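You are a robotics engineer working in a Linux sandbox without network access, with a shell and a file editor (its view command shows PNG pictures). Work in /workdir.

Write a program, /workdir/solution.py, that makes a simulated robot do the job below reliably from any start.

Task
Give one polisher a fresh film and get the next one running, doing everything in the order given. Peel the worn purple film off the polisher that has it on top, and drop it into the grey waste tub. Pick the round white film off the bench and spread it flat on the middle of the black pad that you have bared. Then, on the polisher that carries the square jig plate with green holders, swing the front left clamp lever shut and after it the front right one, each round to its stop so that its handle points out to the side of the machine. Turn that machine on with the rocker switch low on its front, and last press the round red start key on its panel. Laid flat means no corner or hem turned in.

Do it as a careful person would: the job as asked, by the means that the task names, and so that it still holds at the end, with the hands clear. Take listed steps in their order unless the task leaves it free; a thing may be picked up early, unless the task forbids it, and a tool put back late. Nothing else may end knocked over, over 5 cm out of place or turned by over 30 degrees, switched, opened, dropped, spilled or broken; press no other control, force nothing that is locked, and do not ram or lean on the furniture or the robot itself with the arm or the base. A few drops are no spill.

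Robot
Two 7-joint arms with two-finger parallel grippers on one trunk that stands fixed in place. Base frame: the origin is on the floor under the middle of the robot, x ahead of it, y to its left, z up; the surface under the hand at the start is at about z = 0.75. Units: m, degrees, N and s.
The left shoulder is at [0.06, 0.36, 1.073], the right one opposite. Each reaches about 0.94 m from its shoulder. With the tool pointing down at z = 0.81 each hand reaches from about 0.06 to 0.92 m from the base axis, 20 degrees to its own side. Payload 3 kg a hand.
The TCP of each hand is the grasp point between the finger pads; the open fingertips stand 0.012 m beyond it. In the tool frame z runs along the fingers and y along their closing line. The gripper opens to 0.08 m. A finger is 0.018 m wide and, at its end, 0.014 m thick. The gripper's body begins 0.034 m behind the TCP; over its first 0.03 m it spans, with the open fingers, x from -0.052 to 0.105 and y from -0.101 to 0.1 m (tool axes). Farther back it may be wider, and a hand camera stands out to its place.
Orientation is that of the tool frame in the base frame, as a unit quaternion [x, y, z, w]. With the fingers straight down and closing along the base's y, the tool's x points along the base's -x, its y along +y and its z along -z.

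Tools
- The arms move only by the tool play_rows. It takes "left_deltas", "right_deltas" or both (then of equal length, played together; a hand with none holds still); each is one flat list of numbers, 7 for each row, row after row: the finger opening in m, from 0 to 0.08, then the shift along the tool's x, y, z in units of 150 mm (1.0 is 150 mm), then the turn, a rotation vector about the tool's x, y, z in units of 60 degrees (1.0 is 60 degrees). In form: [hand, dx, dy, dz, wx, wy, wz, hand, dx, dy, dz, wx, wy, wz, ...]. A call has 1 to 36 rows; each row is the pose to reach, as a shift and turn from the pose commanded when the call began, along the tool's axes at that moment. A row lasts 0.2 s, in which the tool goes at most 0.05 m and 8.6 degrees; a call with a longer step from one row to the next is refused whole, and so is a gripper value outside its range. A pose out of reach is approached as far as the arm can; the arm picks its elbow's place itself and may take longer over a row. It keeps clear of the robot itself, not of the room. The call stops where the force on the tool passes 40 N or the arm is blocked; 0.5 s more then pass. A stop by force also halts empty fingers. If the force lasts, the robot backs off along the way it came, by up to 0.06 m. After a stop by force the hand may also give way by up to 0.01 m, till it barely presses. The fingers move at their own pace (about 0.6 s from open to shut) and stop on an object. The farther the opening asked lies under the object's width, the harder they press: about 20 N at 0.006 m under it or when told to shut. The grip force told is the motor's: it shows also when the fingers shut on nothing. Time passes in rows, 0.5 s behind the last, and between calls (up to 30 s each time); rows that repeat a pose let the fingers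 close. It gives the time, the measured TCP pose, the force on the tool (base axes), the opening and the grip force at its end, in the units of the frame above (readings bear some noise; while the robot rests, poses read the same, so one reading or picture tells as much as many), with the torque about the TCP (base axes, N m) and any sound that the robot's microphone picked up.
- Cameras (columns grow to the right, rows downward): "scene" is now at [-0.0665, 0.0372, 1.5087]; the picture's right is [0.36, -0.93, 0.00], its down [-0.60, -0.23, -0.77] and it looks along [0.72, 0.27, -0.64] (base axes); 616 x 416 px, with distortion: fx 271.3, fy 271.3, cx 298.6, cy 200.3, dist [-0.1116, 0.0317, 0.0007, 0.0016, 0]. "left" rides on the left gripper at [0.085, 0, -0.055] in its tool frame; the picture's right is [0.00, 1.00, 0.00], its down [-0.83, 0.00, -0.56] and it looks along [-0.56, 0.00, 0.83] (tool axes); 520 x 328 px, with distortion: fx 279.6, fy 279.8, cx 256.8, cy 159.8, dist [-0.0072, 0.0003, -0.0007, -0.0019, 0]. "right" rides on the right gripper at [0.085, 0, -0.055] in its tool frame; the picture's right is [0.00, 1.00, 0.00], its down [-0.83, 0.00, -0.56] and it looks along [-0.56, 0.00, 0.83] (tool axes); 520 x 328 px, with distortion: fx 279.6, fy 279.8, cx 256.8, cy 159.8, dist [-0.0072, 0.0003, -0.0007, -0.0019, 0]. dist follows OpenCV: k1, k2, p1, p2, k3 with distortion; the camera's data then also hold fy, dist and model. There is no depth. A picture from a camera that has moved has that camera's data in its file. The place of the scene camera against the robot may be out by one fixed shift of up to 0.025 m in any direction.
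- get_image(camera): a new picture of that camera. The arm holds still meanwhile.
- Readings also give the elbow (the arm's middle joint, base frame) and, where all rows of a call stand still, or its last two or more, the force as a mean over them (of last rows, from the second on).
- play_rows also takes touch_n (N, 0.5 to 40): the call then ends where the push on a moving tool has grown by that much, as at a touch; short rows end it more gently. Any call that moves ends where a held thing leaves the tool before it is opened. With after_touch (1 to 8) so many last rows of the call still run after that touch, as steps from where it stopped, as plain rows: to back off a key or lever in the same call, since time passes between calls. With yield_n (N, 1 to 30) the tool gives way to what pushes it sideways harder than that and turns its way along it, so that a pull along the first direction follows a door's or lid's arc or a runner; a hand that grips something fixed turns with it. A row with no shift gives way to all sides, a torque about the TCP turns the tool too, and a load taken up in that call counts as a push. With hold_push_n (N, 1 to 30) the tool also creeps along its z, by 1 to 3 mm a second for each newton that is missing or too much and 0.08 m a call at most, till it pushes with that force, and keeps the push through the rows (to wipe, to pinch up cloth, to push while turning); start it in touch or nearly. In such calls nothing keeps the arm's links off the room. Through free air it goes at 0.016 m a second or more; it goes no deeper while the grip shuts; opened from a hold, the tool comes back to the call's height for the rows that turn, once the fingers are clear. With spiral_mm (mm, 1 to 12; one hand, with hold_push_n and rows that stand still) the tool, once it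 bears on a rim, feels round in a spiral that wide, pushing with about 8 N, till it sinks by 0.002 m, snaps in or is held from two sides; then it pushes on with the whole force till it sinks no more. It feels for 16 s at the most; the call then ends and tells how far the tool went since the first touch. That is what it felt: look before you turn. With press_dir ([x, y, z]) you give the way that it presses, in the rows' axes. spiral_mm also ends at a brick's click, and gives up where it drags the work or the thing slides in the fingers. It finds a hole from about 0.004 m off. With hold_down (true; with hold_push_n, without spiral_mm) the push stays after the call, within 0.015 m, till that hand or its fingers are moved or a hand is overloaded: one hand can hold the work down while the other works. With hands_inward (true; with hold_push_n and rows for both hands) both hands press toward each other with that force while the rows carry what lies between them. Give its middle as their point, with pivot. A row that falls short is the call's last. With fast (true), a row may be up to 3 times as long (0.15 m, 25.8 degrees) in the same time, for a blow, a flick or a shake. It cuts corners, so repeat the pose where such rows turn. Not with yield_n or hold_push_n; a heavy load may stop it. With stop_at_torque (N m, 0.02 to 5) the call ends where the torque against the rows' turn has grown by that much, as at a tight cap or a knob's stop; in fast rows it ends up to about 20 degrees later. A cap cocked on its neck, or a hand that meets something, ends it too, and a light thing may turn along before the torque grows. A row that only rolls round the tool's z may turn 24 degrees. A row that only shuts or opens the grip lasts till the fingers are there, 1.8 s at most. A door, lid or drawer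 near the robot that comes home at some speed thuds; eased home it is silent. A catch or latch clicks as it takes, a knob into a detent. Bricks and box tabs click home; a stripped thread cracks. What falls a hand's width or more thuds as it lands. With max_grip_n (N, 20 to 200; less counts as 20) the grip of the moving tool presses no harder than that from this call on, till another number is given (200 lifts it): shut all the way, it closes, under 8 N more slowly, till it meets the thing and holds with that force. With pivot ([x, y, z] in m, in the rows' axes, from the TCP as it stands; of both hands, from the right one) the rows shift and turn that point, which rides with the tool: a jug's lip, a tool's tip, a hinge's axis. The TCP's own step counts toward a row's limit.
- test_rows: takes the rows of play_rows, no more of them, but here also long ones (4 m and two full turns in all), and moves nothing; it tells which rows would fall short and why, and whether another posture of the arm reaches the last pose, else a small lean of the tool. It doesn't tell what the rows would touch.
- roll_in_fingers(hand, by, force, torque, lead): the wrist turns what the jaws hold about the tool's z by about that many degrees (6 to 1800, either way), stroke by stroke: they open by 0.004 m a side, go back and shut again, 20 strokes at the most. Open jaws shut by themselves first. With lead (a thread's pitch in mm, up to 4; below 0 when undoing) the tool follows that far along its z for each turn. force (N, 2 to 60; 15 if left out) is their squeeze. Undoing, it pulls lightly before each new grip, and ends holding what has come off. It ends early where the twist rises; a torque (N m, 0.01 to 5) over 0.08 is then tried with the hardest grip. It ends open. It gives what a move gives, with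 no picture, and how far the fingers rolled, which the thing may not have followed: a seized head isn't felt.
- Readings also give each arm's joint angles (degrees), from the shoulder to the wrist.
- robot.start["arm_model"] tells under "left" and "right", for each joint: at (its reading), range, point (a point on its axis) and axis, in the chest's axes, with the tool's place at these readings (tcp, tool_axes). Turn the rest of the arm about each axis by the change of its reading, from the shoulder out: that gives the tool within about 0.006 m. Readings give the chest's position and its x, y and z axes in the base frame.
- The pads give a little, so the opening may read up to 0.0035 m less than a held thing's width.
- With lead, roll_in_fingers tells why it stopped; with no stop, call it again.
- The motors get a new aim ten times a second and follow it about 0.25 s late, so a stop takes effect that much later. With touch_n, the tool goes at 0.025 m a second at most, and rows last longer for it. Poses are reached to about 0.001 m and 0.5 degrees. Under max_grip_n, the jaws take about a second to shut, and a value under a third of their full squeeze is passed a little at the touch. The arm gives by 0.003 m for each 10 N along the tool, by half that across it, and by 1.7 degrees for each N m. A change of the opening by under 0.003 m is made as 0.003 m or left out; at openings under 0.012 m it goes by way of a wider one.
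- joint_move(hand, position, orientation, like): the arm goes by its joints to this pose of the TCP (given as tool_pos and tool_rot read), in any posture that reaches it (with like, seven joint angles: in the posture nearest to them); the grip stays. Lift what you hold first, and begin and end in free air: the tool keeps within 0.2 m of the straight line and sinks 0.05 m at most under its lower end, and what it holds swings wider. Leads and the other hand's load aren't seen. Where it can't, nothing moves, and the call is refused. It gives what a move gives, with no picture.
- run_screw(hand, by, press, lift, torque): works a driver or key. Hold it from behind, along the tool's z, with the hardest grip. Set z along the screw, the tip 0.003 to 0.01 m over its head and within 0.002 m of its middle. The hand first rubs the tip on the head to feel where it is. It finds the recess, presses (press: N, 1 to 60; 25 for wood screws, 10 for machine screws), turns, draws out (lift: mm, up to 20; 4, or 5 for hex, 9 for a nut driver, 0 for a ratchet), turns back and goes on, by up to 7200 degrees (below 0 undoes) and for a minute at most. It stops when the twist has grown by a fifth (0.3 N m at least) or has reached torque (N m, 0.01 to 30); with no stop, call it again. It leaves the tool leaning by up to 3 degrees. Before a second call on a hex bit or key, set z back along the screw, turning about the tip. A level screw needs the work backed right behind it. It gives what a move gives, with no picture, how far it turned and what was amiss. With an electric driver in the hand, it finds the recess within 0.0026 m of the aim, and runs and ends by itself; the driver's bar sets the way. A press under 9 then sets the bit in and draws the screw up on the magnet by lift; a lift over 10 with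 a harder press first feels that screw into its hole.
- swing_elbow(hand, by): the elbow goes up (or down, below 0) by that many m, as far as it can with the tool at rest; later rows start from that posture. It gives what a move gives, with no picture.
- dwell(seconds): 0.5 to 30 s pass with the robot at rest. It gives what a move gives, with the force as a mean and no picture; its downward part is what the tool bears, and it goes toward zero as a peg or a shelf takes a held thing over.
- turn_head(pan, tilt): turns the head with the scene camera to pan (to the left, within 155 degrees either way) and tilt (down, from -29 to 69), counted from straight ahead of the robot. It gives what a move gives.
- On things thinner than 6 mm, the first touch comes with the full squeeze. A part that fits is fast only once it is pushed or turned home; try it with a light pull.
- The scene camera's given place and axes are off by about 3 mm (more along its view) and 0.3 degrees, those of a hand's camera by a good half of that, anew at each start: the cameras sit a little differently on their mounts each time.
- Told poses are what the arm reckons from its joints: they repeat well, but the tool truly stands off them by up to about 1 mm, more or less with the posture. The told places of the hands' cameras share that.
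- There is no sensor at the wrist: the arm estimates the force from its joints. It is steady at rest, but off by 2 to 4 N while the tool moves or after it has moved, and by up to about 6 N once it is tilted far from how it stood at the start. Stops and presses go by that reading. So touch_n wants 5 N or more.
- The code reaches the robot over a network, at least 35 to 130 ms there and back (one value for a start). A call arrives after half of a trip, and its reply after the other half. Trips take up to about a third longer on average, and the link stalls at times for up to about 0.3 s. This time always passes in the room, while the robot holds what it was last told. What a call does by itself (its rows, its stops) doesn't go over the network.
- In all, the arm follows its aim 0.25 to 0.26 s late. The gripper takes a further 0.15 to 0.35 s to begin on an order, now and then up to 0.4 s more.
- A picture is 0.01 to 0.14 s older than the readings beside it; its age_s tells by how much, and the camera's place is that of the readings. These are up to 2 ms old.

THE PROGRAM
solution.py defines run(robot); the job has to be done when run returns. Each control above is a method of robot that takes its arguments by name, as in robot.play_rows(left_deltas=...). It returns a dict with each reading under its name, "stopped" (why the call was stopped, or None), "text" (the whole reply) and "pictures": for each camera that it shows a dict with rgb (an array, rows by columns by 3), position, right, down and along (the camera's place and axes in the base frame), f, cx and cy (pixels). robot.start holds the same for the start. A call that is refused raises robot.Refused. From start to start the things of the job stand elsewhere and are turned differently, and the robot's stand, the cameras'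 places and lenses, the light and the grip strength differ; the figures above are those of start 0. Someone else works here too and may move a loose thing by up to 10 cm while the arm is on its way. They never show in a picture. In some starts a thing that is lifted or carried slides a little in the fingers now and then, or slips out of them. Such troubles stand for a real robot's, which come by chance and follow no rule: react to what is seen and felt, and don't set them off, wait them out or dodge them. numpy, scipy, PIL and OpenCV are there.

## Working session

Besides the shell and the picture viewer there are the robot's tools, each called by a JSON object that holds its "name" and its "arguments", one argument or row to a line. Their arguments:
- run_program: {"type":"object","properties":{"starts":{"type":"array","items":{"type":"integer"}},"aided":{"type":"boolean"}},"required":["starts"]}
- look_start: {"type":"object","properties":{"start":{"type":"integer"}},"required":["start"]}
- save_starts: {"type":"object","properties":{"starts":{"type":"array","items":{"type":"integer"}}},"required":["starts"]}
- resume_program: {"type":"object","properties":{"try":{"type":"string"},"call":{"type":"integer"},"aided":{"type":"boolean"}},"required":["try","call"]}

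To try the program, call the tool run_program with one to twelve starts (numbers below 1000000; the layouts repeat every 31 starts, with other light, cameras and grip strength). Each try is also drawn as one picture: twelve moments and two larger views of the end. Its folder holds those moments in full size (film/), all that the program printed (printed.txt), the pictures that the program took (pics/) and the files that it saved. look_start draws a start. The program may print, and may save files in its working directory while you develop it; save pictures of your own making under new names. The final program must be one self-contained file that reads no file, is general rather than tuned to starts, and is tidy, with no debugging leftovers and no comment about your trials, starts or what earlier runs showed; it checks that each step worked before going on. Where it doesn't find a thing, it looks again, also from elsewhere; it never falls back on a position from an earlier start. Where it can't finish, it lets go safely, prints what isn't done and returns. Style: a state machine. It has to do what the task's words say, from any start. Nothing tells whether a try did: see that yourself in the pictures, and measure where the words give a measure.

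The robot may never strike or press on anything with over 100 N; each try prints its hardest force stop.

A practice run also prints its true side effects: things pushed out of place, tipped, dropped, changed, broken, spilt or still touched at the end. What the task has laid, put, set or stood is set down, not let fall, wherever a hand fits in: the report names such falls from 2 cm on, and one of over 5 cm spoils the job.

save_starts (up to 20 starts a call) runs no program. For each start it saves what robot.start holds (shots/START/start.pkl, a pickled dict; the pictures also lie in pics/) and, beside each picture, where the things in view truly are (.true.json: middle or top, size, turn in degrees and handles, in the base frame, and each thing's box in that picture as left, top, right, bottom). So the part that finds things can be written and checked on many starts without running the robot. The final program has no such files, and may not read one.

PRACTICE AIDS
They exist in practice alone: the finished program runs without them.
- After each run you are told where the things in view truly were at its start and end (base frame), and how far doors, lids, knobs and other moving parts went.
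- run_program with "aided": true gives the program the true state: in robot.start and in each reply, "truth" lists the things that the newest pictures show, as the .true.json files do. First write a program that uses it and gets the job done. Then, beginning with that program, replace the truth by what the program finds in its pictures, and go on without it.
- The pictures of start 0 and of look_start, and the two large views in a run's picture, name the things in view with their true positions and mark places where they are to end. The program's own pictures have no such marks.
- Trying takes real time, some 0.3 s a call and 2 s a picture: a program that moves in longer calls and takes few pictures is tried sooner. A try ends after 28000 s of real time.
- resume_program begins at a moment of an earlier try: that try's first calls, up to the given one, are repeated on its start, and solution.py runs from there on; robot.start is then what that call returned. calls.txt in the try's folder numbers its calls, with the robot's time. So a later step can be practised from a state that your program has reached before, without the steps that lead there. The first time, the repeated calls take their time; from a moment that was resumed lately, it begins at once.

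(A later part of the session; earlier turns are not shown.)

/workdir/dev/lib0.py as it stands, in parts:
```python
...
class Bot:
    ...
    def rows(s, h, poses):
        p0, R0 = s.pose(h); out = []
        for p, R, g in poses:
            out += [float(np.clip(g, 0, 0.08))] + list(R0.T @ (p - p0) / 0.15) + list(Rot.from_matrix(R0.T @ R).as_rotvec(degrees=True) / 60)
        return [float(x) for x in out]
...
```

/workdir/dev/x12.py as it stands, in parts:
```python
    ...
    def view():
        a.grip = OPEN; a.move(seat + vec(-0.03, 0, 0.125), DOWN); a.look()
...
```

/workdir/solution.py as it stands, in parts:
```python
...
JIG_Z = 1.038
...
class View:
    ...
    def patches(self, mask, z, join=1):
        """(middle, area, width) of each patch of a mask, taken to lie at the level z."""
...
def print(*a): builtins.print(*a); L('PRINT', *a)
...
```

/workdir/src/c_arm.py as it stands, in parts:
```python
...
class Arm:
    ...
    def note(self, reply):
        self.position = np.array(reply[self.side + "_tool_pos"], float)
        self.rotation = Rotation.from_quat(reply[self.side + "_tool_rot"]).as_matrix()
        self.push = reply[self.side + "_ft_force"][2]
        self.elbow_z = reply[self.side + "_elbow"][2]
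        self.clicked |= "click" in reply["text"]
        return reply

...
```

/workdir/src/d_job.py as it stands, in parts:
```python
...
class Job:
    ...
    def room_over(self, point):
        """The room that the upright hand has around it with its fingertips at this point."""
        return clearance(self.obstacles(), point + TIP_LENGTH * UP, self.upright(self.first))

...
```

```bash
cd /workdir; ls; ls src dev; wc -l src/*; cat dev/build.sh
```

```text
__pycache__
dev
pics
runs
shots
solution.py
src
src_v1
src_v2
src_v3
src_v4
start0
dev:
brief.sh
build.sh
cam.py
e1.py
e10.py
e11.py
e12.py
e2.py
e3.py
e4.py
e5.py
e6.py
e7.py
e8.py
e9.py
kin.py
lib0.py
lib1.py
log.py
m1.png
m2.png
mk.py
mont.py
summ.py
t1.py
t10.py
t2.py
t20.py
t21.py
t22.py
t23.py
t24.py
t25.py
t26.py
t3.py
t30.py
t31.py
t4.py
t40.py
t41.py
t42.py
t43.py
t44.py
t45.py
t46.py
t47.py
t48.py
t49.py
t5.py
t50.py
t51.py
t6.py
t7.py
t8.py
t9.py
truth.py
vis.py
x1.py
x10.py
x11.py
x12.py
x13.py
x14.py
x15.py
x16.py
x17.py
x18.py
x19.py
x2.py
x20.py
x21.py
x3.py
x4.py
x5.py
x6.py
x7.py
x8.py
x9.py
xa.py
xlib.py
xs.py

src:
a_head.py
b_vision.py
c_arm.py
d_job.py
e_run.py
   58 src/a_head.py
  133 src/b_vision.py
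  142 src/c_arm.py
  521 src/d_job.py
    2 src/e_run.py
  856 total
#!/bin/bash
# build.sh [extra files]: the program, with development files behind it if given
cd /workdir; cat src/a_head.py src/b_vision.py src/c_arm.py src/d_job.py src/e_run.py "$@" > solution.py; python3 -m py_compile solution.py && python3 -c "exec(open('/workdir/solution.py').read().replace(\"open('log.txt', 'w')\",\"open('/dev/null','w')\"))" && echo built
```

```bash
cd /workdir; cp -r src src_v5; cat src/a_head.py src/b_vision.py
```

```text
"""Change the film on one polisher, then clamp, switch on and start the one with the jig.

The job is a state machine (class Job). Every place is measured in the pictures of the
run itself; the constants below are the sizes of the things and of the hand, in metres.
A thing's place is (x, y, z, yaw in degrees). A polisher's frame lies on the floor under
its middle, with x pointing away from its panel.
"""
import collections
import enum
import itertools

import cv2
import numpy as np
from scipy import ndimage
from scipy.spatial.transform import Rotation

BENCH_Z = 0.75
FILM_RADIUS = 0.0635
TUB_HALF = np.array([0.08, 0.065])
TUB_RIM_Z = 0.85

PAD_Z = 1.019
JIG_Z = 1.038
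FRONT_X = -0.175
PANEL_MIDDLE = np.array([-0.1388, -0.001, 0.8936])
PANEL_HALF = np.array([0.078, 0.0445])
PANEL_UP = np.array([0.426, 0.0, 0.905])

UP = np.array([0.0, 0.0, 1.0])


def vec(*values):
    return np.array(values, float)


def turn(axis, degrees):
    return Rotation.from_euler(axis, degrees, degrees=True).as_matrix()


def to_base(place, point):
    """A point given in the frame of a thing, in the base frame."""
    return place[:3] + np.asarray(point, float) @ turn("z", place[3]).T


def to_local(place, point):
    """A point given in the base frame, in the frame of a thing."""
    return (np.asarray(point, float) - place[:3]) @ turn("z", place[3])


def grid(*axes):
    return np.array(list(itertools.product(*axes)), float)


def span(half, step):
    count = int(round(half / step))
    return np.arange(-count, count + 1) * step


# ---------------------------------------------------------------- seeing

Outline = collections.namedtuple("Outline", "points normals tangents polarity contrast turns")


def disc_outline(radius, polarity, contrast):
    angles = np.linspace(0, 2 * np.pi, 48, endpoint=False)
    normals = np.stack([np.cos(angles), np.sin(angles), 0 * angles], axis=1)
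    return Outline(radius * normals, normals, np.cross(UP, normals), polarity, contrast, False)


def rectangle_outline(middle, axes, half, polarity, contrast):
    points, normals, tangents = [], [], []
    for (across, along), side, share in itertools.product([(0, 1), (1, 0)], (-1, 1), np.linspace(-0.8, 0.8, 10)):
        points.append(middle + side * half[across] * axes[across] + share * half[along] * axes[along])
        normals.append(side * axes[across])
        tangents.append(axes[along])
    return Outline(np.array(points), np.array(normals), np.array(tangents), polarity, contrast, True)


FILM = disc_outline(FILM_RADIUS, 1, 0.15)
TUB = rectangle_outline(np.zeros(3), np.eye(3), TUB_HALF - 0.006, -1, 0.15)
PANEL = rectangle_outline(PANEL_MIDDLE, [vec(0, 1, 0), PANEL_UP], PANEL_HALF, 1, 0.4)


class View:
    """One picture with its camera."""

    def __init__(self, picture):
        self.eye = np.array(picture["position"], float)
        self.axes = np.array([picture["right"], picture["down"], picture["along"]], float)
        self.focal = vec(picture["f"], picture.get("fy", picture["f"]))
        self.centre = vec(picture["cx"], picture["cy"])
        self.distortion = np.array(picture.get("dist", np.zeros(5)), float)
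        rgb = cv2.GaussianBlur(np.asarray(picture["rgb"], np.float32), (0, 0), 0.8)
        red, green, blue = np.moveaxis(np.log(rgb + 15), 2, 0)
        self.brightness = green
        # Cameras tint their pictures between blue and orange, which leaves this measure as it is.
        magenta = red + blue - 2 * green
        self.purple = np.float32((magenta > 0.17) & (red > green - 0.09) & (blue > red + 0.08) & (rgb[..., 2] > 55))
        self.green = np.float32((magenta < -0.5) & (green > red + 0.3) & (green > blue))
        self.red = np.float32((red > green + 0.5) & (red > blue + 0.5))
        self.paleness = np.where(self.purple, np.nan, 2 * blue - red)
        # The tub's thin light rim, widened so that a coarse search cannot step over it.
        self.rims = cv2.dilate(green, np.ones((5, 5), np.uint8))

    def pixels(self, points):
        local = (np.asarray(points, float) - self.eye) @ self.axes.T
        depth = np.where(local[..., 2] > 0.01, local[..., 2], np.nan)
        x, y = local[..., 0] / depth, local[..., 1] / depth
        k1, k2, p1, p2, k3 = self.distortion
        r2 = x * x + y * y
        radial = 1 + r2 * (k1 + r2 * (k2 + r2 * k3))
        u = x * radial + 2 * p1 * x * y + p2 * (r2 + 2 * x * x)
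        v = y * radial + p1 * (r2 + 2 * y * y) + 2 * p2 * x * y
        return np.stack([u, v], axis=-1) * self.focal + self.centre

    def on_level(self, pixels, z):
        """Where the rays through these pixels meet the level z."""
        matrix = np.array([[self.focal[0], 0, self.centre[0]], [0, self.focal[1], self.centre[1]], [0, 0, 1]])
        flat = cv2.undistortPoints(np.asarray(pixels, float).reshape(-1, 1, 2), matrix, self.distortion)
        rays = np.insert(flat.reshape(-1, 2), 2, 1, axis=1) @ self.axes
        return self.eye + rays * (z - self.eye[2]) / np.minimum(rays[:, 2:], -1e-3)

    def sample(self, layer, points):
        """The values of a layer where these points show; NaN outside the picture."""
        pixels = np.nan_to_num(self.pixels(points), nan=-9.0)
        return ndimage.map_coordinates(layer, [pixels[..., 1], pixels[..., 0]], order=1, cval=np.nan)

    def change(self, other, points):
        """The most that one of these points is brighter in one view than all close around it are in the other."""
        rises = []
        for lit, dark in ((self, other), (other, self)):
            around = cv2.dilate(dark.brightness, np.ones((3, 3), np.uint8))
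            rises.append(lit.sample(lit.brightness, points) - dark.sample(around, points))
        return np.nan_to_num(rises).max()

    def patches(self, mask, z, join=1):
        """(middle, area, width) of each patch of a mask, taken to lie at the level z."""
        count, labels = cv2.connectedComponents(cv2.dilate(mask.astype(np.uint8), np.ones((join, join), np.uint8)))
        found = []
        for label in np.flatnonzero(np.bincount(labels[mask > 0], minlength=count) >= 25):
            rows, columns = np.nonzero((labels == label) & (mask > 0))
            points = self.on_level(np.stack([columns, rows], axis=1), z)
            depth = (points - self.eye) @ self.axes[2]
            areas = depth ** 3 / (self.focal.prod() * (self.eye[2] - z))
            found.append((areas @ points / areas.sum(), areas.sum(), np.ptp(points[:, :2], axis=0).max()))
        return sorted(found, key=lambda patch: -patch[1])

    def match(self, layer, outline, places, reach):
        """For each place, the share of an outline along which the layer steps the right way."""
        cos, sin = np.cos(np.radians(places[:, 3:])), np.sin(np.radians(places[:, 3:]))
        sides = []
        for side in (-reach, reach):
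            x, y, z = (outline.points + side * outline.normals).T
            points = np.stack([cos * x - sin * y, sin * x + cos * y, 0 * cos + z], axis=-1) + places[:, None, :3]
            sides.append(self.sample(layer, points))
        steps = np.nan_to_num(outline.polarity * (sides[0] - sides[1]))
        return np.tanh(steps / outline.contrast).mean(axis=1)

    def refine(self, layer, outline, place, reach):
        """One least-squares step that moves an outline onto the edges found within reach of it."""
        offsets = span(reach + 0.001, 0.0005)
        across = outline.points[:, None] + offsets[:, None] * outline.normals[:, None]
        profiles = self.sample(layer, to_base(place, across))
        slopes = np.nan_to_num(outline.polarity * (profiles[:, :-4] - profiles[:, 4:]))
        gaps = offsets[2:-2][np.argmax(slopes, axis=1)]
        trust = np.clip(slopes.max(axis=1) / outline.contrast, 0, 1)
        rotation = turn("z", place[3])
        points, normals = outline.points @ rotation.T, outline.normals @ rotation.T
        sideways = np.cross(outline.tangents @ rotation.T, place[:3] + points - self.eye)
        sideways /= (sideways * normals).sum(axis=1, keepdims=True)
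        turning = (sideways * np.cross(UP, points)).sum(axis=1) * outline.turns
        design = np.column_stack([sideways[:, :2], turning * 10, np.ones(len(gaps))])
        change, damping = np.zeros(4), np.diag([0.05, 0.05, 0.05, 1.0])
        for _ in range(6):
            weights = trust / (1 + ((gaps - design @ change) / (reach / 3)) ** 2)
            change = np.linalg.solve(design.T * weights @ design + damping, design.T * weights @ gaps)
        return place + vec(change[0], change[1], 0, np.degrees(change[2] * 10))

    def fit(self, layer, outline, places, spacing):
        """The place, near one of those given, where an outline fits best, and how well it does."""
        coarse = self.match(layer, outline, places, spacing)
        results = []
        for _ in range(4):
            place = places[np.argmax(coarse)]
            coarse[np.linalg.norm(places[:, :2] - place[:2], axis=1) < 1.5 * spacing] = -1
            for reach in (1.5 * spacing, spacing, 0.004, 0.003):
                place = self.refine(layer, outline, place, reach)
            results.append((place, self.match(layer, outline, place[None], 0.004)[0]))
        return max(results, key=lambda result: result[1])
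```

```bash
cd /workdir; cat src/c_arm.py; cat src/e_run.py; cat dev/log.py; cat dev/brief.sh
```

```text
# ---------------------------------------------------------------- moving

DOWN = np.diag([-1.0, 1.0, -1.0])
OPEN = 0.08
TIP_LENGTH = 0.0132
GIVE = 0.0005
LEFT_SHOULDER = vec(0.06, 0.36, 0)
HAND_BODY = np.vstack([
    grid([-0.033, 0.033], span(0.102, 0.017), [-0.034, -0.07, -0.11]),
    grid([-0.052], [-0.03, 0.03], [-0.05, -0.11]),
    grid([0.06, 0.105], [-0.03, 0.03], [-0.045, -0.1]),
])

Box = collections.namedtuple("Box", "place low high")


class Trouble(Exception):
    """A step went wrong; the text says how."""


def clearance(boxes, position, rotation):
    """The least distance between the body of a hand at this pose and any of the boxes."""
    points = position + HAND_BODY @ rotation.T
    least = np.inf
    for box in boxes:
        local = to_local(box.place, points)
        beyond = np.maximum(box.low - local, local - box.high)
        distances = np.linalg.norm(np.maximum(beyond, 0), axis=1) + np.minimum(beyond.max(axis=1), 0)
        least = min(least, distances.min())
    return least


def shoulder_distance(point):
    return np.linalg.norm((point - LEFT_SHOULDER)[:2])


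def reaching_down(point, yaw, upright_beyond):
    """The left tool pointing down, with the wrist leaning outward where the shoulder is near."""
    distance = shoulder_distance(point)
    lean = np.radians(np.clip((upright_beyond - distance) * 220, 0, 25))
    axis = np.cross(UP, point - LEFT_SHOULDER) / distance
    return Rotation.from_rotvec(lean * axis).as_matrix() @ turn("z", yaw) @ DOWN


class Arm:
    """One arm with its gripper and its camera."""

    def __init__(self, robot, side):
        self.robot, self.side, self.grip, self.clicked = robot, side, OPEN, False
        self.note(robot.start)

    def note(self, reply):
        self.position = np.array(reply[self.side + "_tool_pos"], float)
        self.rotation = Rotation.from_quat(reply[self.side + "_tool_rot"]).as_matrix()
        self.push = reply[self.side + "_ft_force"][2]
        self.elbow_z = reply[self.side + "_elbow"][2]
        self.clicked |= "click" in reply["text"]
        return reply

    def look(self):
        return View(self.robot.get_image(camera=self.side)["pictures"][self.side])

    def play(self, poses, **options):
        deltas = []
        for position, rotation in poses:
            shift = self.rotation.T @ (position - self.position) / 0.15
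            twist = Rotation.from_matrix(self.rotation.T @ rotation).as_rotvec(degrees=True) / 60
            deltas += [float(value) for value in (self.grip, *shift, *twist)]
        return self.note(self.robot.play_rows(**{self.side + "_deltas": deltas}, **options))

    def follow(self, poses, step=0.04, **options):
        """Go through these poses in straight lines, until something stops the arm."""
        rows = [(self.position, self.rotation)]
        for position, rotation in poses:
            start, facing = rows[-1]
            twist = Rotation.from_matrix(facing.T @ rotation).as_rotvec()
            count = int(max(np.linalg.norm(position - start) / step, np.degrees(np.linalg.norm(twist)) / 7)) + 1
            for share in np.arange(1, count + 1) / count:
                rows.append((start + share * (position - start), facing @ Rotation.from_rotvec(share * twist).as_matrix()))
        rows.append(rows[-1])
        for first in range(1, len(rows), 36):
            reply = self.play(rows[first:first + 36], **options)
            if reply["stopped"]:
                break
        return reply

    def move(self, position, rotation=None, step=0.04, slack=0.004, **options):
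        """Go straight to a pose and make sure of having got there; after a stop, go on by feel."""
        rotation = self.rotation if rotation is None else rotation
        for _ in range(4):
            stopped = self.follow([(position, rotation)], step, **options)["stopped"]
            if stopped and "left the tool" not in stopped:
                if "touch_n" in options:
                    raise Trouble(f"the {self.side} hand met something on its way")
                options["touch_n"] = 15
            tilt = np.degrees(Rotation.from_matrix(self.rotation.T @ rotation).magnitude())
            if np.linalg.norm(self.position - position) < slack and tilt < 600 * slack:
                return
        raise Trouble(f"the {self.side} hand cannot reach {np.round(position, 3)}")

    def shift(self, offset, grip=None, rows=1):
        """Shift the commanded pose, so that a push that is on the tool stays on it."""
        self.grip = self.grip if grip is None else grip
        self.play([(self.position + share * offset, self.rotation) for share in np.arange(1, rows + 1) / rows])

        self.shift(np.zeros(3), opening)

    def narrow_to(self, opening):
        """Close the fingers slowly, by 4 mm a row."""
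        openings = np.arange(self.grip - 0.004, opening - 0.001, -0.004)
        self.note(self.robot.play_rows(**{self.side + "_deltas": np.outer(openings, np.eye(7)[0]).ravel().tolist()}))
        self.grip = opening

    def swing_elbow_to(self, height):
        if abs(height - self.elbow_z) > 0.02:
            self.note(self.robot.swing_elbow(hand=self.side, by=height - self.elbow_z))

    def take_posture(self, joints):
        """Hold this pose with the arm in the posture nearest to these joint angles."""
        orientation = Rotation.from_matrix(self.rotation).as_quat().tolist()
        self.note(self.robot.joint_move(hand=self.side, position=self.position.tolist(), orientation=orientation, like=joints))

    def push_along(self, way, force):
        """Creep this way until the tool pushes with this force, and keep the push till the next move."""
        self.play([(self.position, self.rotation)] * 13,
                  hold_push_n=force, press_dir=(way @ self.rotation).tolist(), hold_down=True)

    def bear_on(self, point, force):
        """Set the fingertips on the level surface at point in one stroke, and go on until they press about this hard."""
        touching = point + TIP_LENGTH * UP
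        self.move(touching + 0.01 * UP, step=0.01, touch_n=15)
        free = self.push
        rows = [(touching + height * UP, self.rotation) for height in [0.007, 0.004, 0.001] + [-force * GIVE] * 3]
        for _ in range(10):
            reply = self.play(rows)
            if reply["stopped"] or reply[self.side + "_mean force"][2] - free > 0.8 * force:
                return
            rows = [(self.position - 0.001 * UP, self.rotation)] * 3
        raise Trouble("the fingertips found nothing to bear on")


def run(robot):
    Job(robot).run()

# ---- development wrapper
import builtins
_log = open('log.txt', 'w')
def L(*a): builtins.print(*a, file=_log, flush=True)
def print(*a): builtins.print(*a); L('PRINT', *a)
np.set_printoptions(precision=4, suppress=True, linewidth=220)
TR = {}
class Spy:
    def __init__(s, robot): s.r = robot; s.n = 0; s.Refused = robot.Refused; s.start = robot.start; s.take(robot.start); s.verbose = True
    def take(s, rep):
        if 'clock' in rep: s.last = rep
        if rep.get('truth'): TR['now'] = rep['truth']
        for t in rep.get('truth') or []: TR.setdefault('first', {}).setdefault((t['name'], round(t.get('centre', t.get('top'))[2], 1), round(t.get('centre', t.get('top'))[1] / 0.5 - 0.4)), t)
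    def __getattr__(s, name):
        def call(**kw):
            rep = getattr(s.r, name)(**kw); s.n += 1; s.take(rep)
            if name == 'play_rows' and s.verbose:
                h = 'left' if 'left_deltas' in kw else 'right'
                heard = rep['text'][rep['text'].find('heard'):][:30].split('\n')[0] if 'heard' in rep['text'] else ''
                L('  %3d %s n%-2d' % (s.n, h[0], len(kw[h + '_deltas']) // 7), rep[h + '_tool_pos'], 'F', rep[h + '_ft_force'], 'g', rep[h + '_finger_gap'], 'q', [int(x) for x in rep[h + '_joint angles']],
                  'SHORT' if any('out of reach' in k for k in rep) else '', ('STOP ' + rep['stopped'][:70]) if rep['stopped'] else '', heard, films(rep, h))
            elif name in ('swing_elbow', 'joint_move'): L('  %3d' % s.n, name, kw.get('by', ''), 'q', [int(x) for x in rep[kw['hand'] + '_joint angles']], rep[kw['hand'] + '_elbow'], rep['stopped'] or '')
            elif name == 'get_image': L('  %3d image' % s.n, kw['camera'])
            return rep
        return call
def films(rep, h):
    c = [t for t in rep.get('truth') or [] if t['name'] == 'polishing film']
    if not c or h != 'left': return ''
    t = min(c, key=lambda t: np.linalg.norm(np.array(t['centre']) - rep['left_tool_pos']))
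    return 'film %s top %.3f c %s o %.2f' % (t['centre'], t['top_z'], [round((x[2] - t['centre'][2]) * 1e3) for x in t['own_corners']], t['lies_open'])
_fit = View.fit
def fit(self, layer, outline, places, spacing):
    p, m = _fit(self, layer, outline, places, spacing)
    kind = 'FILM' if outline is FILM else 'TUB' if outline is TUB else 'PANEL'
    name = {'FILM': 'polishing film', 'TUB': 'waste water tub', 'PANEL': 'start key'}[kind]
    c = [t for t in TR.get('now', []) if t['name'] == name]; err = ''
    if c:
        q = to_base(p, vec(-0.151, -0.0545, 0.87)) if kind == 'PANEL' else p[:3]
        t = min(c, key=lambda t: np.linalg.norm(np.array(t['centre']) - q))
        if np.linalg.norm(q - t['centre']) < 0.3: err = 'err %s' % ((q - t['centre'])[:2] * 1e3).round(1) + (' yaw %.1f' % ((p[3] - t['yaw'] + 90) % 180 - 90) if kind == 'TUB' else '')
    L('  FIT', kind, p, 'match %.2f' % m, err)
    return p, m
View.fit = fit
_change = View.change
def change(self, other, points):
    c = _change(self, other, points)
    L('  CHANGE %.2f' % c, [t.get('now') for t in TR.get('now', []) if t['name'] == 'platen' and 'now' in t]); return c
View.change = change
def _wrap(name):
    f = getattr(Job, name)
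    def g(self):
        L('STATE', name, 't=%.0f' % self.robot.last['clock']); r = f(self)
        return r
    setattr(Job, name, g)
for _s in State:
    if hasattr(Job, _s.name.lower()): _wrap(_s.name.lower())
def run(robot):
    Job(Spy(robot)).run()
#!/bin/bash
# brief.sh RUN: states, troubles and the last film readings of each try of a run
for d in $(ls -d /workdir/runs/$1_start* | sort -V); do
  echo "== $(basename $d): $(grep '^STATE' $d/log.txt | awk '{printf "%s ", $2}' | sed 's/survey find_worn /s /; s/left_lever right_lever switch_on start/LRSK/') $(grep '^STATE' $d/log.txt | tail -1 | awk '{print $3}')"
  grep '^PRINT\|passed its\|blocked\|CHANGE' $d/log.txt | grep -v 'The job is done' | cut -c1-170
  sed -n '/STATE centre/,/STATE left_lever/p' $d/log.txt | grep -o 'film \[.*' | sed -n '1p;$p' | tr '\n' ' '; echo
done
```

```bash
cd /workdir; sed -n 1,270p src/d_job.py
```

```text
# ---------------------------------------------------------------- the job

# The free lane in front of the polishers, and heights that clear their clamps and the tub.
LANE_X = -0.228
HIGH_Z = 1.135
LOW_Z = 0.93
RIGHT_REST = vec(0.42, -0.55, 1.25)

# The elbow stays up on all ways; it comes down for a touch on the bench, which that makes softer.
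ELBOW_UP = [0, -30, 0, 130, 0, 85, 0]
ELBOW_HIGH_Z = 1.4
ELBOW_LOW_Z = 1.12

# Parts of a polisher in its own frame; a lever's angles are those of its handle.
Lever = collections.namedtuple("Lever", "pivot open shut")
LEFT_LEVER = Lever(vec(-0.094, 0.094, 1.056), 225.0, 110.0)
RIGHT_LEVER = Lever(vec(-0.094, -0.094, 1.056), 163.5, 278.5)
PAD_MIDDLE = vec(0.007, 0.003, PAD_Z)
PAD_SPOTS = np.array([spot for spot in grid(span(0.072, 0.002), span(0.072, 0.002), [0]) if spot @ spot < 0.072 ** 2])
ROCKER = vec(FRONT_X, -0.086, 0.786)
START_KEY = vec(-0.151, -0.056, 0.87)
PANEL_IN = vec(0.905, 0, -0.426)
DISPLAYS = np.array([START_KEY + vec(0, 0.055 + across, 0) + up * PANEL_UP
                     for across, up in grid(span(0.054, 0.001), np.arange(0.029, 0.049, 0.001))])

# How well an outline has to fit: a film in plain sight, and one that is dented or lost in glare.
ROUND = 0.55
FAINT = 0.35

# In the tool's frame: the edge of the finger that presses, and where a pinched film shows.
PRESSING_EDGE = vec(-0.009, 0.045, 0.012)
AHEAD_OF_FINGERS = grid(np.linspace(0.016, 0.024, 5), span(0.006, 0.002), [0.005])


class State(enum.Enum):
    SURVEY = "find the two polishers"
    FIND_WORN = "find the purple film"
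    PEEL = "peel the purple film off"
    FIND_TUB = "find the tub"
    DUMP = "drop the purple film into the tub"
    FIND_FRESH = "find the white film"
    PICK = "pick the white film up"
    LAY = "lay the white film on the pad"
    CENTRE = "spread the white film on the middle of the pad"
    LEFT_LEVER = "shut the front left lever"
    RIGHT_LEVER = "shut the front right lever"
    SWITCH_ON = "turn the jig polisher on"
    START = "press its start key"
    DONE = "nothing"


class Job:
    """Each state has a method of its name that does the step, checks it and returns the next state.

    The left hand works the films, the rocker and the key; the right hand works the levers.
    A step that runs into trouble is tried again, from a new look where it needs one.
    """

    MOST_VISITS = 8
    AFTER_TROUBLE = {State.PEEL: State.FIND_WORN, State.DUMP: State.FIND_TUB,
                     State.PICK: State.FIND_FRESH, State.START: State.SWITCH_ON}

    def __init__(self, robot):
        self.robot = robot
        self.left, self.right = Arm(robot, "left"), Arm(robot, "right")
        self.visits = collections.Counter()
        self.first = self.second = self.tub = self.seat = self.film = None
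        self.holding, self.smoothings = False, 0

    def run(self, state=State.SURVEY):
        while state is not State.DONE and self.visits[state] < self.MOST_VISITS:
            self.visits[state] += 1
            try:
                state = getattr(self, state.name.lower())()
            except (Trouble, self.robot.Refused) as trouble:
                print(f"Could not {state.value}: {trouble}.")
                state = self.AFTER_TROUBLE.get(state, state)
        self.let_go()
        steps = list(State)
        undone = "; ".join(step.value for step in steps[steps.index(state):-1])
        print(f"Not done: {undone}." if undone else "The job is done.")

    def let_go(self):
        """Leave a film that is still in the hand on the pad, and take both hands clear."""
        try:
            self.empty_hand()
            if self.first is not None:
                self.park_right()
                self.park_left()
        except (Trouble, self.robot.Refused) as trouble:
            print(f"Could not take the hands clear: {trouble}.")

    # -- ways

    def upright(self, machine):
        return turn("z", machine[3]) @ DOWN

    def go(self, arm, machine, target, rotation, step=0.04):
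        """Take a hand to a pose above the polisher or before it, by the free lane in front of it."""
        here, there = to_local(machine, arm.position), to_local(machine, target)
        over_here, over_there = here[0] > -0.2 and here[2] > 1.0, there[0] > -0.2 and there[2] > 1.0
        stops = []
        if here[2] < TUB_RIM_Z:
            arm.swing_elbow_to(ELBOW_HIGH_Z)
        if here[2] < (HIGH_Z if over_here else LOW_Z) - 0.02:
            stops.append(vec(here[0], here[1], HIGH_Z) if over_here else vec(LANE_X, here[1], LOW_Z))
        if over_here != over_there:
            stops.append(vec(LANE_X, (here if over_here else there)[1], HIGH_Z))
        for stop in stops:
            point = to_base(machine, stop)
            arm.move(point, reaching_down(point, machine[3], 0.33), step, slack=0.015)
        arm.move(target, rotation, step)

    def park_left(self):
        self.go(self.left, self.first, to_base(self.first, vec(LANE_X, -0.05, 1.25)), DOWN)

    def park_right(self):
        self.go(self.right, self.second, RIGHT_REST, DOWN)

    def obstacles(self):
        """The tub, all that stands behind the polishers' front line, and the polishers' tops."""
        second = to_local(self.first, self.second[:3])[1]
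        return [Box(self.tub, np.append(-TUB_HALF, -0.1), np.append(TUB_HALF, 0)),
                Box(self.first, vec(FRONT_X, -2, 0), vec(1, 2, 0.92)),
                Box(self.first, vec(FRONT_X + 0.02, -0.14, 0), vec(1, 2, 1.075)),
                Box(self.first, vec(FRONT_X + 0.02, -2, 0), vec(1, second + 0.16, 1.075))]

    def room_over(self, point):
        """The room that the upright hand has around it with its fingertips at this point."""
        return clearance(self.obstacles(), point + TIP_LENGTH * UP, self.upright(self.first))

    # -- views

    def view_pad(self):
        self.go(self.left, self.first, to_base(self.first, PAD_MIDDLE + vec(-0.03, 0, 0.125)), self.upright(self.first))
        return self.left.look()

    def view_bench(self, across, height=1.12):
        above = to_base(self.first, vec(LANE_X, across, height))
        self.go(self.left, self.first, above, turn("z", self.first[3]) @ turn("y", 20) @ DOWN)
        return self.left.look()

    def view_displays(self):
        """Face the panel of the jig polisher with the left hand; gives the view and points all over its displays."""
        before = to_base(self.second, vec(-0.215, -0.02, 0.98))
        self.go(self.left, self.second, before, turn("z", self.second[3] + 5) @ turn("y", -35) @ DOWN)
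        view = self.left.look()
        near = self.second + grid(span(0.02, 0.005), span(0.015, 0.005), [0], [0])
        place, match = view.fit(view.brightness, PANEL, near, 0.005)
        if match < 0.6:
            raise Trouble("the panel of the polisher is not in sight")
        return view, to_base(place, DISPLAYS)

    def measure_polisher(self, arm, place, height, lean):
        """The place of a polisher, from the outline of its panel."""
        for back, across in ((0, 0), (0.03, -0.05), (0.03, 0.05)):
            above = to_base(place, vec(LANE_X - 0.01 - back, across, height))
            self.go(arm, place, above, turn("z", place[3]) @ turn("y", lean) @ DOWN)
            view = arm.look()
            near = place + grid(span(0.06, 0.005), span(0.06, 0.005), [0], span(25, 5))
            found, match = view.fit(view.brightness, PANEL, near, 0.005)
            if match > 0.75:
                return found
        raise Trouble("the panel of the polisher is not in sight")

    def view_tub(self):
        """Look until nearly the whole rim of the tub shows; the view is from its side, past a held film."""
        across = -0.15 if self.tub is None else to_local(self.first, self.tub[:3])[1] + 0.13
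        for aside in (0.13, -0.13, 0.2, 0):
            view = self.view_bench(across)
            near = grid(-0.3 + span(0.072, 0.006), across + span(0.33, 0.006), [TUB_RIM_Z], np.arange(0, 180, 7.5))
            near[:, :3] = to_base(self.first, near[:, :3])
            place, match = view.fit(view.rims, TUB, near, 0.006)
            if match > 0.66:
                self.tub = place
                return view
            across = np.clip(to_local(self.first, place[:3])[1] + aside, -0.5, 0.1)
        raise Trouble("the tub is not in sight")

    def shows_tub_in_place(self, view):
        near = self.tub + grid(span(0.1, 0.006), span(0.1, 0.006), [0], span(22.5, 7.5))
        place, match = view.fit(view.rims, TUB, near, 0.006)
        return match > 0.45 and np.linalg.norm((place - self.tub)[:2]) < 0.015

    def see_film(self, view, middle, half):
        """The best round outline within this much of a point of the bench or the pad, and how well it fits."""
        near = np.append(middle, 0) + grid(span(half[0], 0.008), span(half[1], 0.008), [0], [0])
        place, match = view.fit(view.brightness if middle[2] > TUB_RIM_Z else view.paleness, FILM, near, 0.008)
        return place[:3], match

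    def see_on_pad(self, view):
        """The middle of a light film of any shape on the black pad, or None where that is bare."""
        points = self.seat + PAD_SPOTS
        light = view.sample(view.brightness, points) > np.log(125)
        return points[light].mean(axis=0) if light.mean() > 0.15 else None

    def see_near_edge(self, view):
        """How far from the middle of the film its near edge shows; an edge that has risen shows nearer."""
        distances = np.arange(0.04, 0.075, 0.0005)
        points = self.film + grid(distances, span(0.004, 0.002), [0]) @ self.left.rotation.T
        profile = view.sample(view.paleness, points).reshape(len(distances), -1).mean(axis=1)
        return distances[2 + np.argmax(np.nan_to_num(profile[:-4] - profile[4:]))]

    def shows_worn_held(self, view):
        return view.sample(view.purple, self.left.position + AHEAD_OF_FINGERS @ self.left.rotation.T).mean() > 0.3

    def shows_worn_in_tub(self, view):
        points = grid(span(0.16, 0.004), span(0.16, 0.004), [0])
        purple = np.nan_to_num(view.sample(view.purple, to_base(self.tub, points))) > 0.5
        inside = (np.abs(points[:, :2]) < TUB_HALF + 0.003).all(axis=1)
        return purple[inside].sum() > 100 and purple[~inside].sum() < 20

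    def displays_are_lit(self):
        view, points = self.view_displays()
        return np.nan_to_num(view.sample(view.red, points)).mean() > 0.1

    def timer_runs(self):
        view, points = self.view_displays()
        self.robot.dwell(seconds=1)
        return view.change(self.left.look(), points) > 0.5

    # -- handling a film

    def come_down(self, point):
        """Bring the left hand upright to just above a point of the bench."""
        above = vec(point[0], point[1], LOW_Z - 0.03)
        self.go(self.left, self.first, above, reaching_down(above, self.first[3], 0.33))
        self.left.move(point + 0.05 * UP, self.upright(self.first), step=0.02)

    def touch_film(self, spot, force):
        if spot[2] < TUB_RIM_Z:
            self.left.move(spot + 0.033 * UP, step=0.02)
            self.left.swing_elbow_to(ELBOW_LOW_Z)
        else:
            self.left.move(spot + 0.05 * UP)
        self.left.bear_on(spot, force)

    def begin_arch(self, force):
        """Draw the film together a little; True where it rises along its middle, rather than askew or not at all."""
        self.touch_film(self.film, force)
        flat = self.see_near_edge(self.left.look())
        self.left.narrow_to(0.068)
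        return 0.0033 < flat - self.see_near_edge(self.left.look()) < 0.0098

    def slide(self, spot, offset):
        """Drag the film that lies under the fingertips."""
        self.touch_film(spot, 2.5)
        self.left.shift(offset, rows=int(np.linalg.norm(offset) / 0.004) + 2)
        self.left.shift(0.025 * UP, rows=4)

    def smooth(self, spot):
        """Press on a crumpled film and draw it out to both sides."""
        self.smoothings += 1
        self.left.grip = 0.014
        self.touch_film(spot, 10)
        self.left.set_grip(0.04)
        self.left.set_grip(0.06)
        self.left.shift(0.04 * UP, rows=4)

    def make_room(self):
        """Slide the film along the bench to the nearest place where the hand fits over it."""
        slides = sorted(grid(span(0.1, 0.01), span(0.12, 0.01), [0]), key=np.linalg.norm)
        slide = next((slide for slide in slides if self.room_over(self.film + slide) > 0.018), None)
        if slide is None:
            raise Trouble("there is no room for the hand near the film")

        def merit(spot):
            return min(self.room_over(spot), self.room_over(spot + slide), 0.02) - 0.1 * np.linalg.norm(spot - self.film)

        offsets = grid(span(0.04, 0.01), span(0.04, 0.01), [0])
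```

```bash
cd /workdir; sed -n 270,530p src/d_job.py
```

```text
        offsets = grid(span(0.04, 0.01), span(0.04, 0.01), [0])
        spot = max(self.film + offsets[np.linalg.norm(offsets, axis=1) < 0.045], key=merit)
        self.left.grip = 0.01
        self.come_down(spot)
        self.slide(spot, slide)

    def stand_over_film(self):
        """Bring the left hand just above a film on the bench; False where that had to be slid clear first."""
        if self.room_over(self.film) < 0.01:
            self.make_room()
            return False
        self.come_down(self.film)
        return True

    def drop_pose(self):
        """Over the middle of the tub, with the flaps of the film as deep between its long walls as the hand allows."""
        def flaps(choice):
            height, yaw = choice
            askew = np.radians(self.first[3] + yaw - self.tub[3])
            return height - FILM_RADIUS * abs(np.cos(askew)) + 0.0001 * abs(yaw)

        for height, yaw in sorted(grid([0.86, 0.88, 0.9, 0.94], span(90, 5)), key=flaps):
            position = vec(self.tub[0], self.tub[1], height)
            rotation = reaching_down(position, self.first[3] + yaw, 0.37)
            if clearance(self.obstacles(), position, rotation) > 0.012:
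                return position, rotation
        raise Trouble("there is no room for the hand over the tub")

    def open_hand(self):
        self.left.set_grip(0.057)
        self.left.set_grip(OPEN)
        self.holding = False

    def empty_hand(self):
        """Lower a film that may be in the hand until its flaps touch the pad, and let it spring open there."""
        if self.holding:
            self.go(self.left, self.first, vec(*self.seat[:2], HIGH_Z), self.upright(self.first), 0.025)
            self.left.move(self.seat + 0.038 * UP, step=0.012)
            self.open_hand()
        self.left.grip = OPEN

    # -- working a lever, the rocker and the key

    def lever_pose(self, lever, angle, gap=0.0, lift=0.0):
        """The shut fingers beside the handle of a lever at this angle, this gap short of touching it."""
        yaw = np.clip(angle - 180, -25, 60)
        along = turn("z", angle) @ vec(1, 0, 0)
        onward = np.sign(lever.shut - lever.open) * np.cross(UP, along)
        thickness = 0.009 + np.abs(onward @ turn("z", yaw)) @ vec(0.009, 0.015, 0)
        point = lever.pivot + 0.042 * along - (thickness + gap) * onward + lift * UP
        return to_base(self.second, point), turn("z", self.second[3] + yaw) @ DOWN

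    def shut(self, lever):
        """Push a lever round until the fingers feel its stop, and check that this is where it should be."""
        way = np.sign(lever.shut - lever.open)

        def pose(past, gap=0.0):
            return self.lever_pose(lever, lever.shut + past * way, gap)

        self.right.grip, self.right.clicked = 0.0, False
        self.go(self.right, self.second, *self.lever_pose(lever, lever.open, 0.009, 0.07))
        self.right.move(*self.lever_pose(lever, lever.open, 0.009), step=0.015, touch_n=12)
        reply = self.right.follow([pose(past) for past in np.linspace(-abs(lever.shut - lever.open), -15, 13)])
        if not reply["stopped"]:
            reply = self.right.follow([pose(past) for past in range(-15, 30, 5)], touch_n=10)
        past = min(np.arange(-115, 30), key=lambda past: np.linalg.norm(pose(past)[0] - self.right.position))
        self.right.move(*pose(past, 0.007), step=0.01)
        self.right.move(self.right.position + 0.07 * UP, step=0.02)
        if not reply["stopped"] or abs(past) > (20 if self.right.clicked else 12):
            raise Trouble("the lever did not come to its stop")

    def finger_pose(self, point, yaw):
        """The leaning left hand with the edge of one finger at this point of the jig polisher."""
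        rotation = turn("z", self.second[3] + yaw) @ turn("y", -35) @ DOWN
        return to_base(self.second, point) - rotation @ PRESSING_EDGE, rotation

    def press(self, point, way, force):
        """Press a control with one finger and draw back."""
        ready, before = point - 0.015 * way, vec(-0.21, -0.07, 0.89)

        def room(yaw):
            return min(clearance(self.obstacles()[:1], *self.finger_pose(ready, yaw)), 0.025)

        yaw = max((10, 15, 20, 25), key=room)
        self.left.move(*self.finger_pose(before, yaw))
        self.left.move(*self.finger_pose(ready, yaw), step=0.02)
        self.left.push_along(turn("z", self.second[3]) @ way, force)
        self.left.move(*self.finger_pose(ready, yaw), step=0.02)
        self.left.move(*self.finger_pose(before + 0.03 * UP, yaw))

    # -- states

    def survey(self):
        worn = jig = None
        for pan in (None, 10, 35, -15):
            if pan is None and self.visits[State.SURVEY] == 1:
                picture = self.robot.start["pictures"]["scene"]
            else:
                self.robot.turn_head(pan=pan or 20, tilt=38)
                picture = self.robot.get_image(camera="scene")["pictures"]["scene"]
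            view = View(picture)
            films = [middle for middle, area, _ in view.patches(view.purple, PAD_Z) if 0.006 < area < 0.03]
            jigs = [middle for middle, area, width in view.patches(view.green, JIG_Z, 9) if area > 0.003 and width < 0.16]
            worn, jig = films[0] if films else worn, jigs[0] if jigs else jig
            self.right.move(RIGHT_REST, DOWN)
            if worn is not None and jig is not None:
                self.second = vec(jig[0], jig[1], 0, 0)
                self.first = self.measure_polisher(self.left, vec(worn[0] - 0.02, worn[1] - 0.01, 0, 0), 1.13, 10)
                return State.FIND_WORN
            self.left.move(RIGHT_REST * vec(1, -1.3, 1), DOWN)
        raise Trouble("the purple film or the green holders are not in sight")

    def find_worn(self):
        self.empty_hand()
        view = self.view_pad()
        if self.seat is None:
            middle = to_base(self.first, PAD_MIDDLE)
            film, match = self.see_film(view, middle, (0.008, 0.008))
            self.seat = film if match > ROUND and np.linalg.norm(film - middle) < 0.012 else middle
        for film, area, _ in view.patches(view.purple, PAD_Z):
            if area > 0.003 and np.linalg.norm(film - self.seat) < 0.06:
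                self.film = self.seat + np.clip(film - self.seat, -0.025, 0.025)
                return State.PEEL
        if self.shows_worn_in_tub(self.view_tub()):
            return State.FIND_FRESH
        for across in (0.0, -0.25):
            view = self.view_bench(across)
            for film, area, _ in view.patches(view.purple, BENCH_Z):
                if area > 0.003 and to_local(self.first, film)[0] < FRONT_X:
                    self.film = film
                    return State.PEEL
        raise Trouble("the purple film is not in sight")

    def peel(self):
        """Gather the film into a fold between the fingertips, pinch that and lift it off."""
        if self.film[2] < TUB_RIM_Z and not self.stand_over_film():
            return State.FIND_WORN
        self.touch_film(self.film, min(7 + 3 * self.visits[State.PEEL], 19))
        self.holding = True
        self.left.set_grip(0.04)
        self.left.set_grip(0.008)
        self.left.shift(0.035 * UP, rows=5)
        return State.FIND_TUB

    def find_tub(self):
        return State.DUMP if self.shows_worn_held(self.view_tub()) else State.FIND_WORN

    def dump(self):
        """Let the film go low in the tub, after a last look that both are still there."""
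        position, rotation = self.drop_pose()
        self.left.move(position + 0.15 * UP, rotation, slack=0.015)
        self.left.move(position + 0.02 * UP, rotation, step=0.025)
        view = self.left.look()
        if self.shows_worn_held(view) and (self.shows_tub_in_place(view) or self.visits[State.DUMP] > 3):
            self.left.move(position, rotation)
            self.open_hand()
        self.left.move(position + 0.15 * UP, rotation, slack=0.015)
        if self.holding:
            return State.FIND_TUB
        return State.FIND_FRESH if self.shows_worn_in_tub(self.view_tub()) else State.FIND_WORN

    def find_fresh(self):
        self.empty_hand()
        best = FAINT
        for across, height in ((-0.08, 1.08), (0.08, 1.08), (-0.25, 1.08), (0.0, 0.96)):
            view = self.view_bench(across, height)
            film, match = self.see_film(view, to_base(self.first, vec(-0.29, across, BENCH_Z)), (0.11, 0.3))
            if match > best:
                self.film, best = film, match
            if best > ROUND:
                return State.PICK
        if self.see_on_pad(self.view_pad()) is not None:
            return State.CENTRE
        if best > FAINT:
            return State.PICK
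        raise Trouble("the white film is not in sight")

    def pick(self):
        """Gather the film into an arch wide enough not to crease it, which holds by its own spring."""
        if not self.stand_over_film():
            return State.FIND_FRESH
        forces = np.linspace(2, 3.5, 8)
        for force in forces:
            self.film, match = self.see_film(self.left.look(), self.film, (0.024, 0.024))
            if match < FAINT or self.room_over(self.film) < 0.005:
                return State.FIND_FRESH
            if self.begin_arch(force) or force == forces[-1]:
                break
            self.left.set_grip(OPEN)
            self.left.shift(0.03 * UP, rows=3)
        self.holding = True
        self.left.narrow_to(0.056)
        self.left.shift(0.003 * UP, 0.045)
        self.left.shift(0.003 * UP, 0.03)
        self.left.shift(0.022 * UP, rows=3)
        if self.see_film(self.left.look(), self.film, (0.024, 0.024))[1] < ROUND:
            return State.LAY
        self.open_hand()
        raise Trouble("the film stayed on the bench")

    def lay(self):
        self.empty_hand()
        return State.CENTRE

    def centre(self):
        view, visit = self.view_pad(), self.visits[State.CENTRE]
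        film, match = self.see_film(view, self.seat, (0.056, 0.056))
        if match < ROUND:
            film = self.see_on_pad(view)
        if film is None:
            return State.FIND_FRESH
        off = np.linalg.norm(film - self.seat)
        if match < ROUND and off < 0.02 and self.smoothings < 2:
            self.smooth(film)
            return State.CENTRE
        if off > 0.001 + 0.002 * visit:
            self.left.grip = 0.06
            self.slide((film + self.seat) / 2, self.seat - film)
            return State.CENTRE
        self.park_left()
        self.left.take_posture(ELBOW_UP)
        return State.LEFT_LEVER

    def left_lever(self):
        self.second = self.measure_polisher(self.right, self.second, 1.08, 0)
        self.shut(LEFT_LEVER)
        return State.RIGHT_LEVER

    def right_lever(self):
        self.shut(RIGHT_LEVER)
        return State.SWITCH_ON

    def switch_on(self):
        self.park_right()
        self.left.grip = OPEN
        if self.visits[State.SWITCH_ON] > 1:
            self.second = self.measure_polisher(self.left, self.second, 1.08, 0)
        self.go(self.left, self.second, to_base(self.second, vec(-0.22, -0.02, HIGH_Z)), turn("y", -10) @ DOWN)
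        if not self.displays_are_lit():
            self.press(ROCKER, vec(1, 0, 0), 12)
            if not self.displays_are_lit():
                raise Trouble("the displays stay dark")
        return State.START

    def start(self):
        """A second press stops the polisher: push too firmly to rebound, and again only if the timer stands still."""
        if self.visits[State.START] == 1 or not self.timer_runs():
            self.press(START_KEY, PANEL_IN, 18)
            if not self.timer_runs():
                raise Trouble("the timer stands still")
        return State.DONE
```

```bash
cd /workdir; awk 'length > 120 {print FILENAME": "FNR": "length}' src/*.py; dev/build.sh; python3 -m pyflakes solution.py 2>&1 | head; python3 - <<'E'
import re,ast
s=open('/workdir/solution.py').read()
t=ast.parse(s)
names=set()
for n in ast.walk(t):
    if isinstance(n,(ast.FunctionDef,ast.ClassDef)): names.add(n.name)
    if isinstance(n,ast.Assign):
        for x in n.targets:
            for y in ast.walk(x):
                if isinstance(y,ast.Name): names.add(y.id)
                if isinstance(y,ast.Attribute): names.add(y.attr)
for n in sorted(names):
    c=len(re.findall(r'\b'+n+r'\b',s))
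    if c<2: print(n,c)
E
```

```text
src/c_arm.py: 79: 123
src/c_arm.py: 122: 127
src/c_arm.py: 130: 121
src/d_job.py: 268: 121
src/d_job.py: 372: 122
built
python3.13: No module named pyflakes
dump 1
find_fresh 1
find_tub 1
find_worn 1
left_lever 1
right_lever 1
survey 1
switch_on 1
```

```bash
cd /workdir; python3 - <<'E'
import re
def sub(f, a, b):
    s = open(f).read(); assert s.count(a) == 1, (f, a, s.count(a)); open(f, 'w').write(s.replace(a, b))
sub('src/c_arm.py', """                rows.append((start + share * (position - start), facing @ Rotation.from_rotvec(share * twist).as_matrix()))
""", """                turned = facing @ Rotation.from_rotvec(share * twist).as_matrix()
                rows.append((start + share * (position - start), turned))
""")
sub('src/c_arm.py', """        self.note(self.robot.joint_move(hand=self.side, position=self.position.tolist(), orientation=orientation, like=joints))
""", """        position = self.position.tolist()
        self.note(self.robot.joint_move(hand=self.side, position=position, orientation=orientation, like=joints))
""")
sub('src/c_arm.py', '''"""Set the fingertips on the level surface at point in one stroke, and go on until they press about this hard."""''',
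 '''"""Set the fingertips on a level surface in one stroke, and go on until they press about this hard."""''')
sub('src/d_job.py', """            return min(self.room_over(spot), self.room_over(spot + slide), 0.02) - 0.1 * np.linalg.norm(spot - self.film)
""", """            room = min(self.room_over(spot), self.room_over(spot + slide), 0.02)
            return room - 0.1 * np.linalg.norm(spot - self.film)
""")
sub('src/d_job.py', """            jigs = [middle for middle, area, width in view.patches(view.green, JIG_Z, 9) if area > 0.003 and width < 0.16]
""", """            holders = view.patches(view.green, JIG_Z, 9)
            jigs = [middle for middle, area, width in holders if area > 0.003 and width < 0.16]
""")
E
awk 'length > 120 {print FILENAME": "FNR": "length}' src/*.py; dev/build.sh; wc -l solution.py; tail -8 solution.py
```

```text
built
860 solution.py
        if self.visits[State.START] == 1 or not self.timer_runs():
            self.press(START_KEY, PANEL_IN, 18)
            if not self.timer_runs():
                raise Trouble("the timer stands still")
        return State.DONE

def run(robot):
    Job(robot).run()
```

```bash
cd /workdir; printf '\n\ndef run(robot):\n    Job(robot).run()\n' > src/e_run.py; dev/build.sh; grep -n -B3 -A2 '^# ------' solution.py; tail -7 solution.py; python3 -m pycodestyle --max-line-length=120 solution.py 2>&1 | head
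```

```text
built
56-    return np.arange(-count, count + 1) * step
57-
58-
59:# ---------------------------------------------------------------- seeing
60-
61-Outline = collections.namedtuple("Outline", "points normals tangents polarity contrast turns")
--
189-        return max(results, key=lambda result: result[1])
190-
191-
192:# ---------------------------------------------------------------- moving
193-
194-DOWN = np.diag([-1.0, 1.0, -1.0])
--
333-        raise Trouble("the fingertips found nothing to bear on")
334-
335-
336:# ---------------------------------------------------------------- the job
337-
338-# The free lane in front of the polishers, and heights that clear their clamps and the tub.
                raise Trouble("the timer stands still")
        return State.DONE



def run(robot):
    Job(robot).run()
python3.13: No module named pycodestyle
```

```bash
cd /workdir; printf '\ndef run(robot):\n    Job(robot).run()\n' > src/e_run.py; dev/build.sh; tail -7 solution.py; cp solution.py /workdir/dev/clean_v5.py
```

```text
built
            if not self.timer_runs():
                raise Trouble("the timer stands still")
        return State.DONE


def run(robot):
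    Job(robot).run()
```

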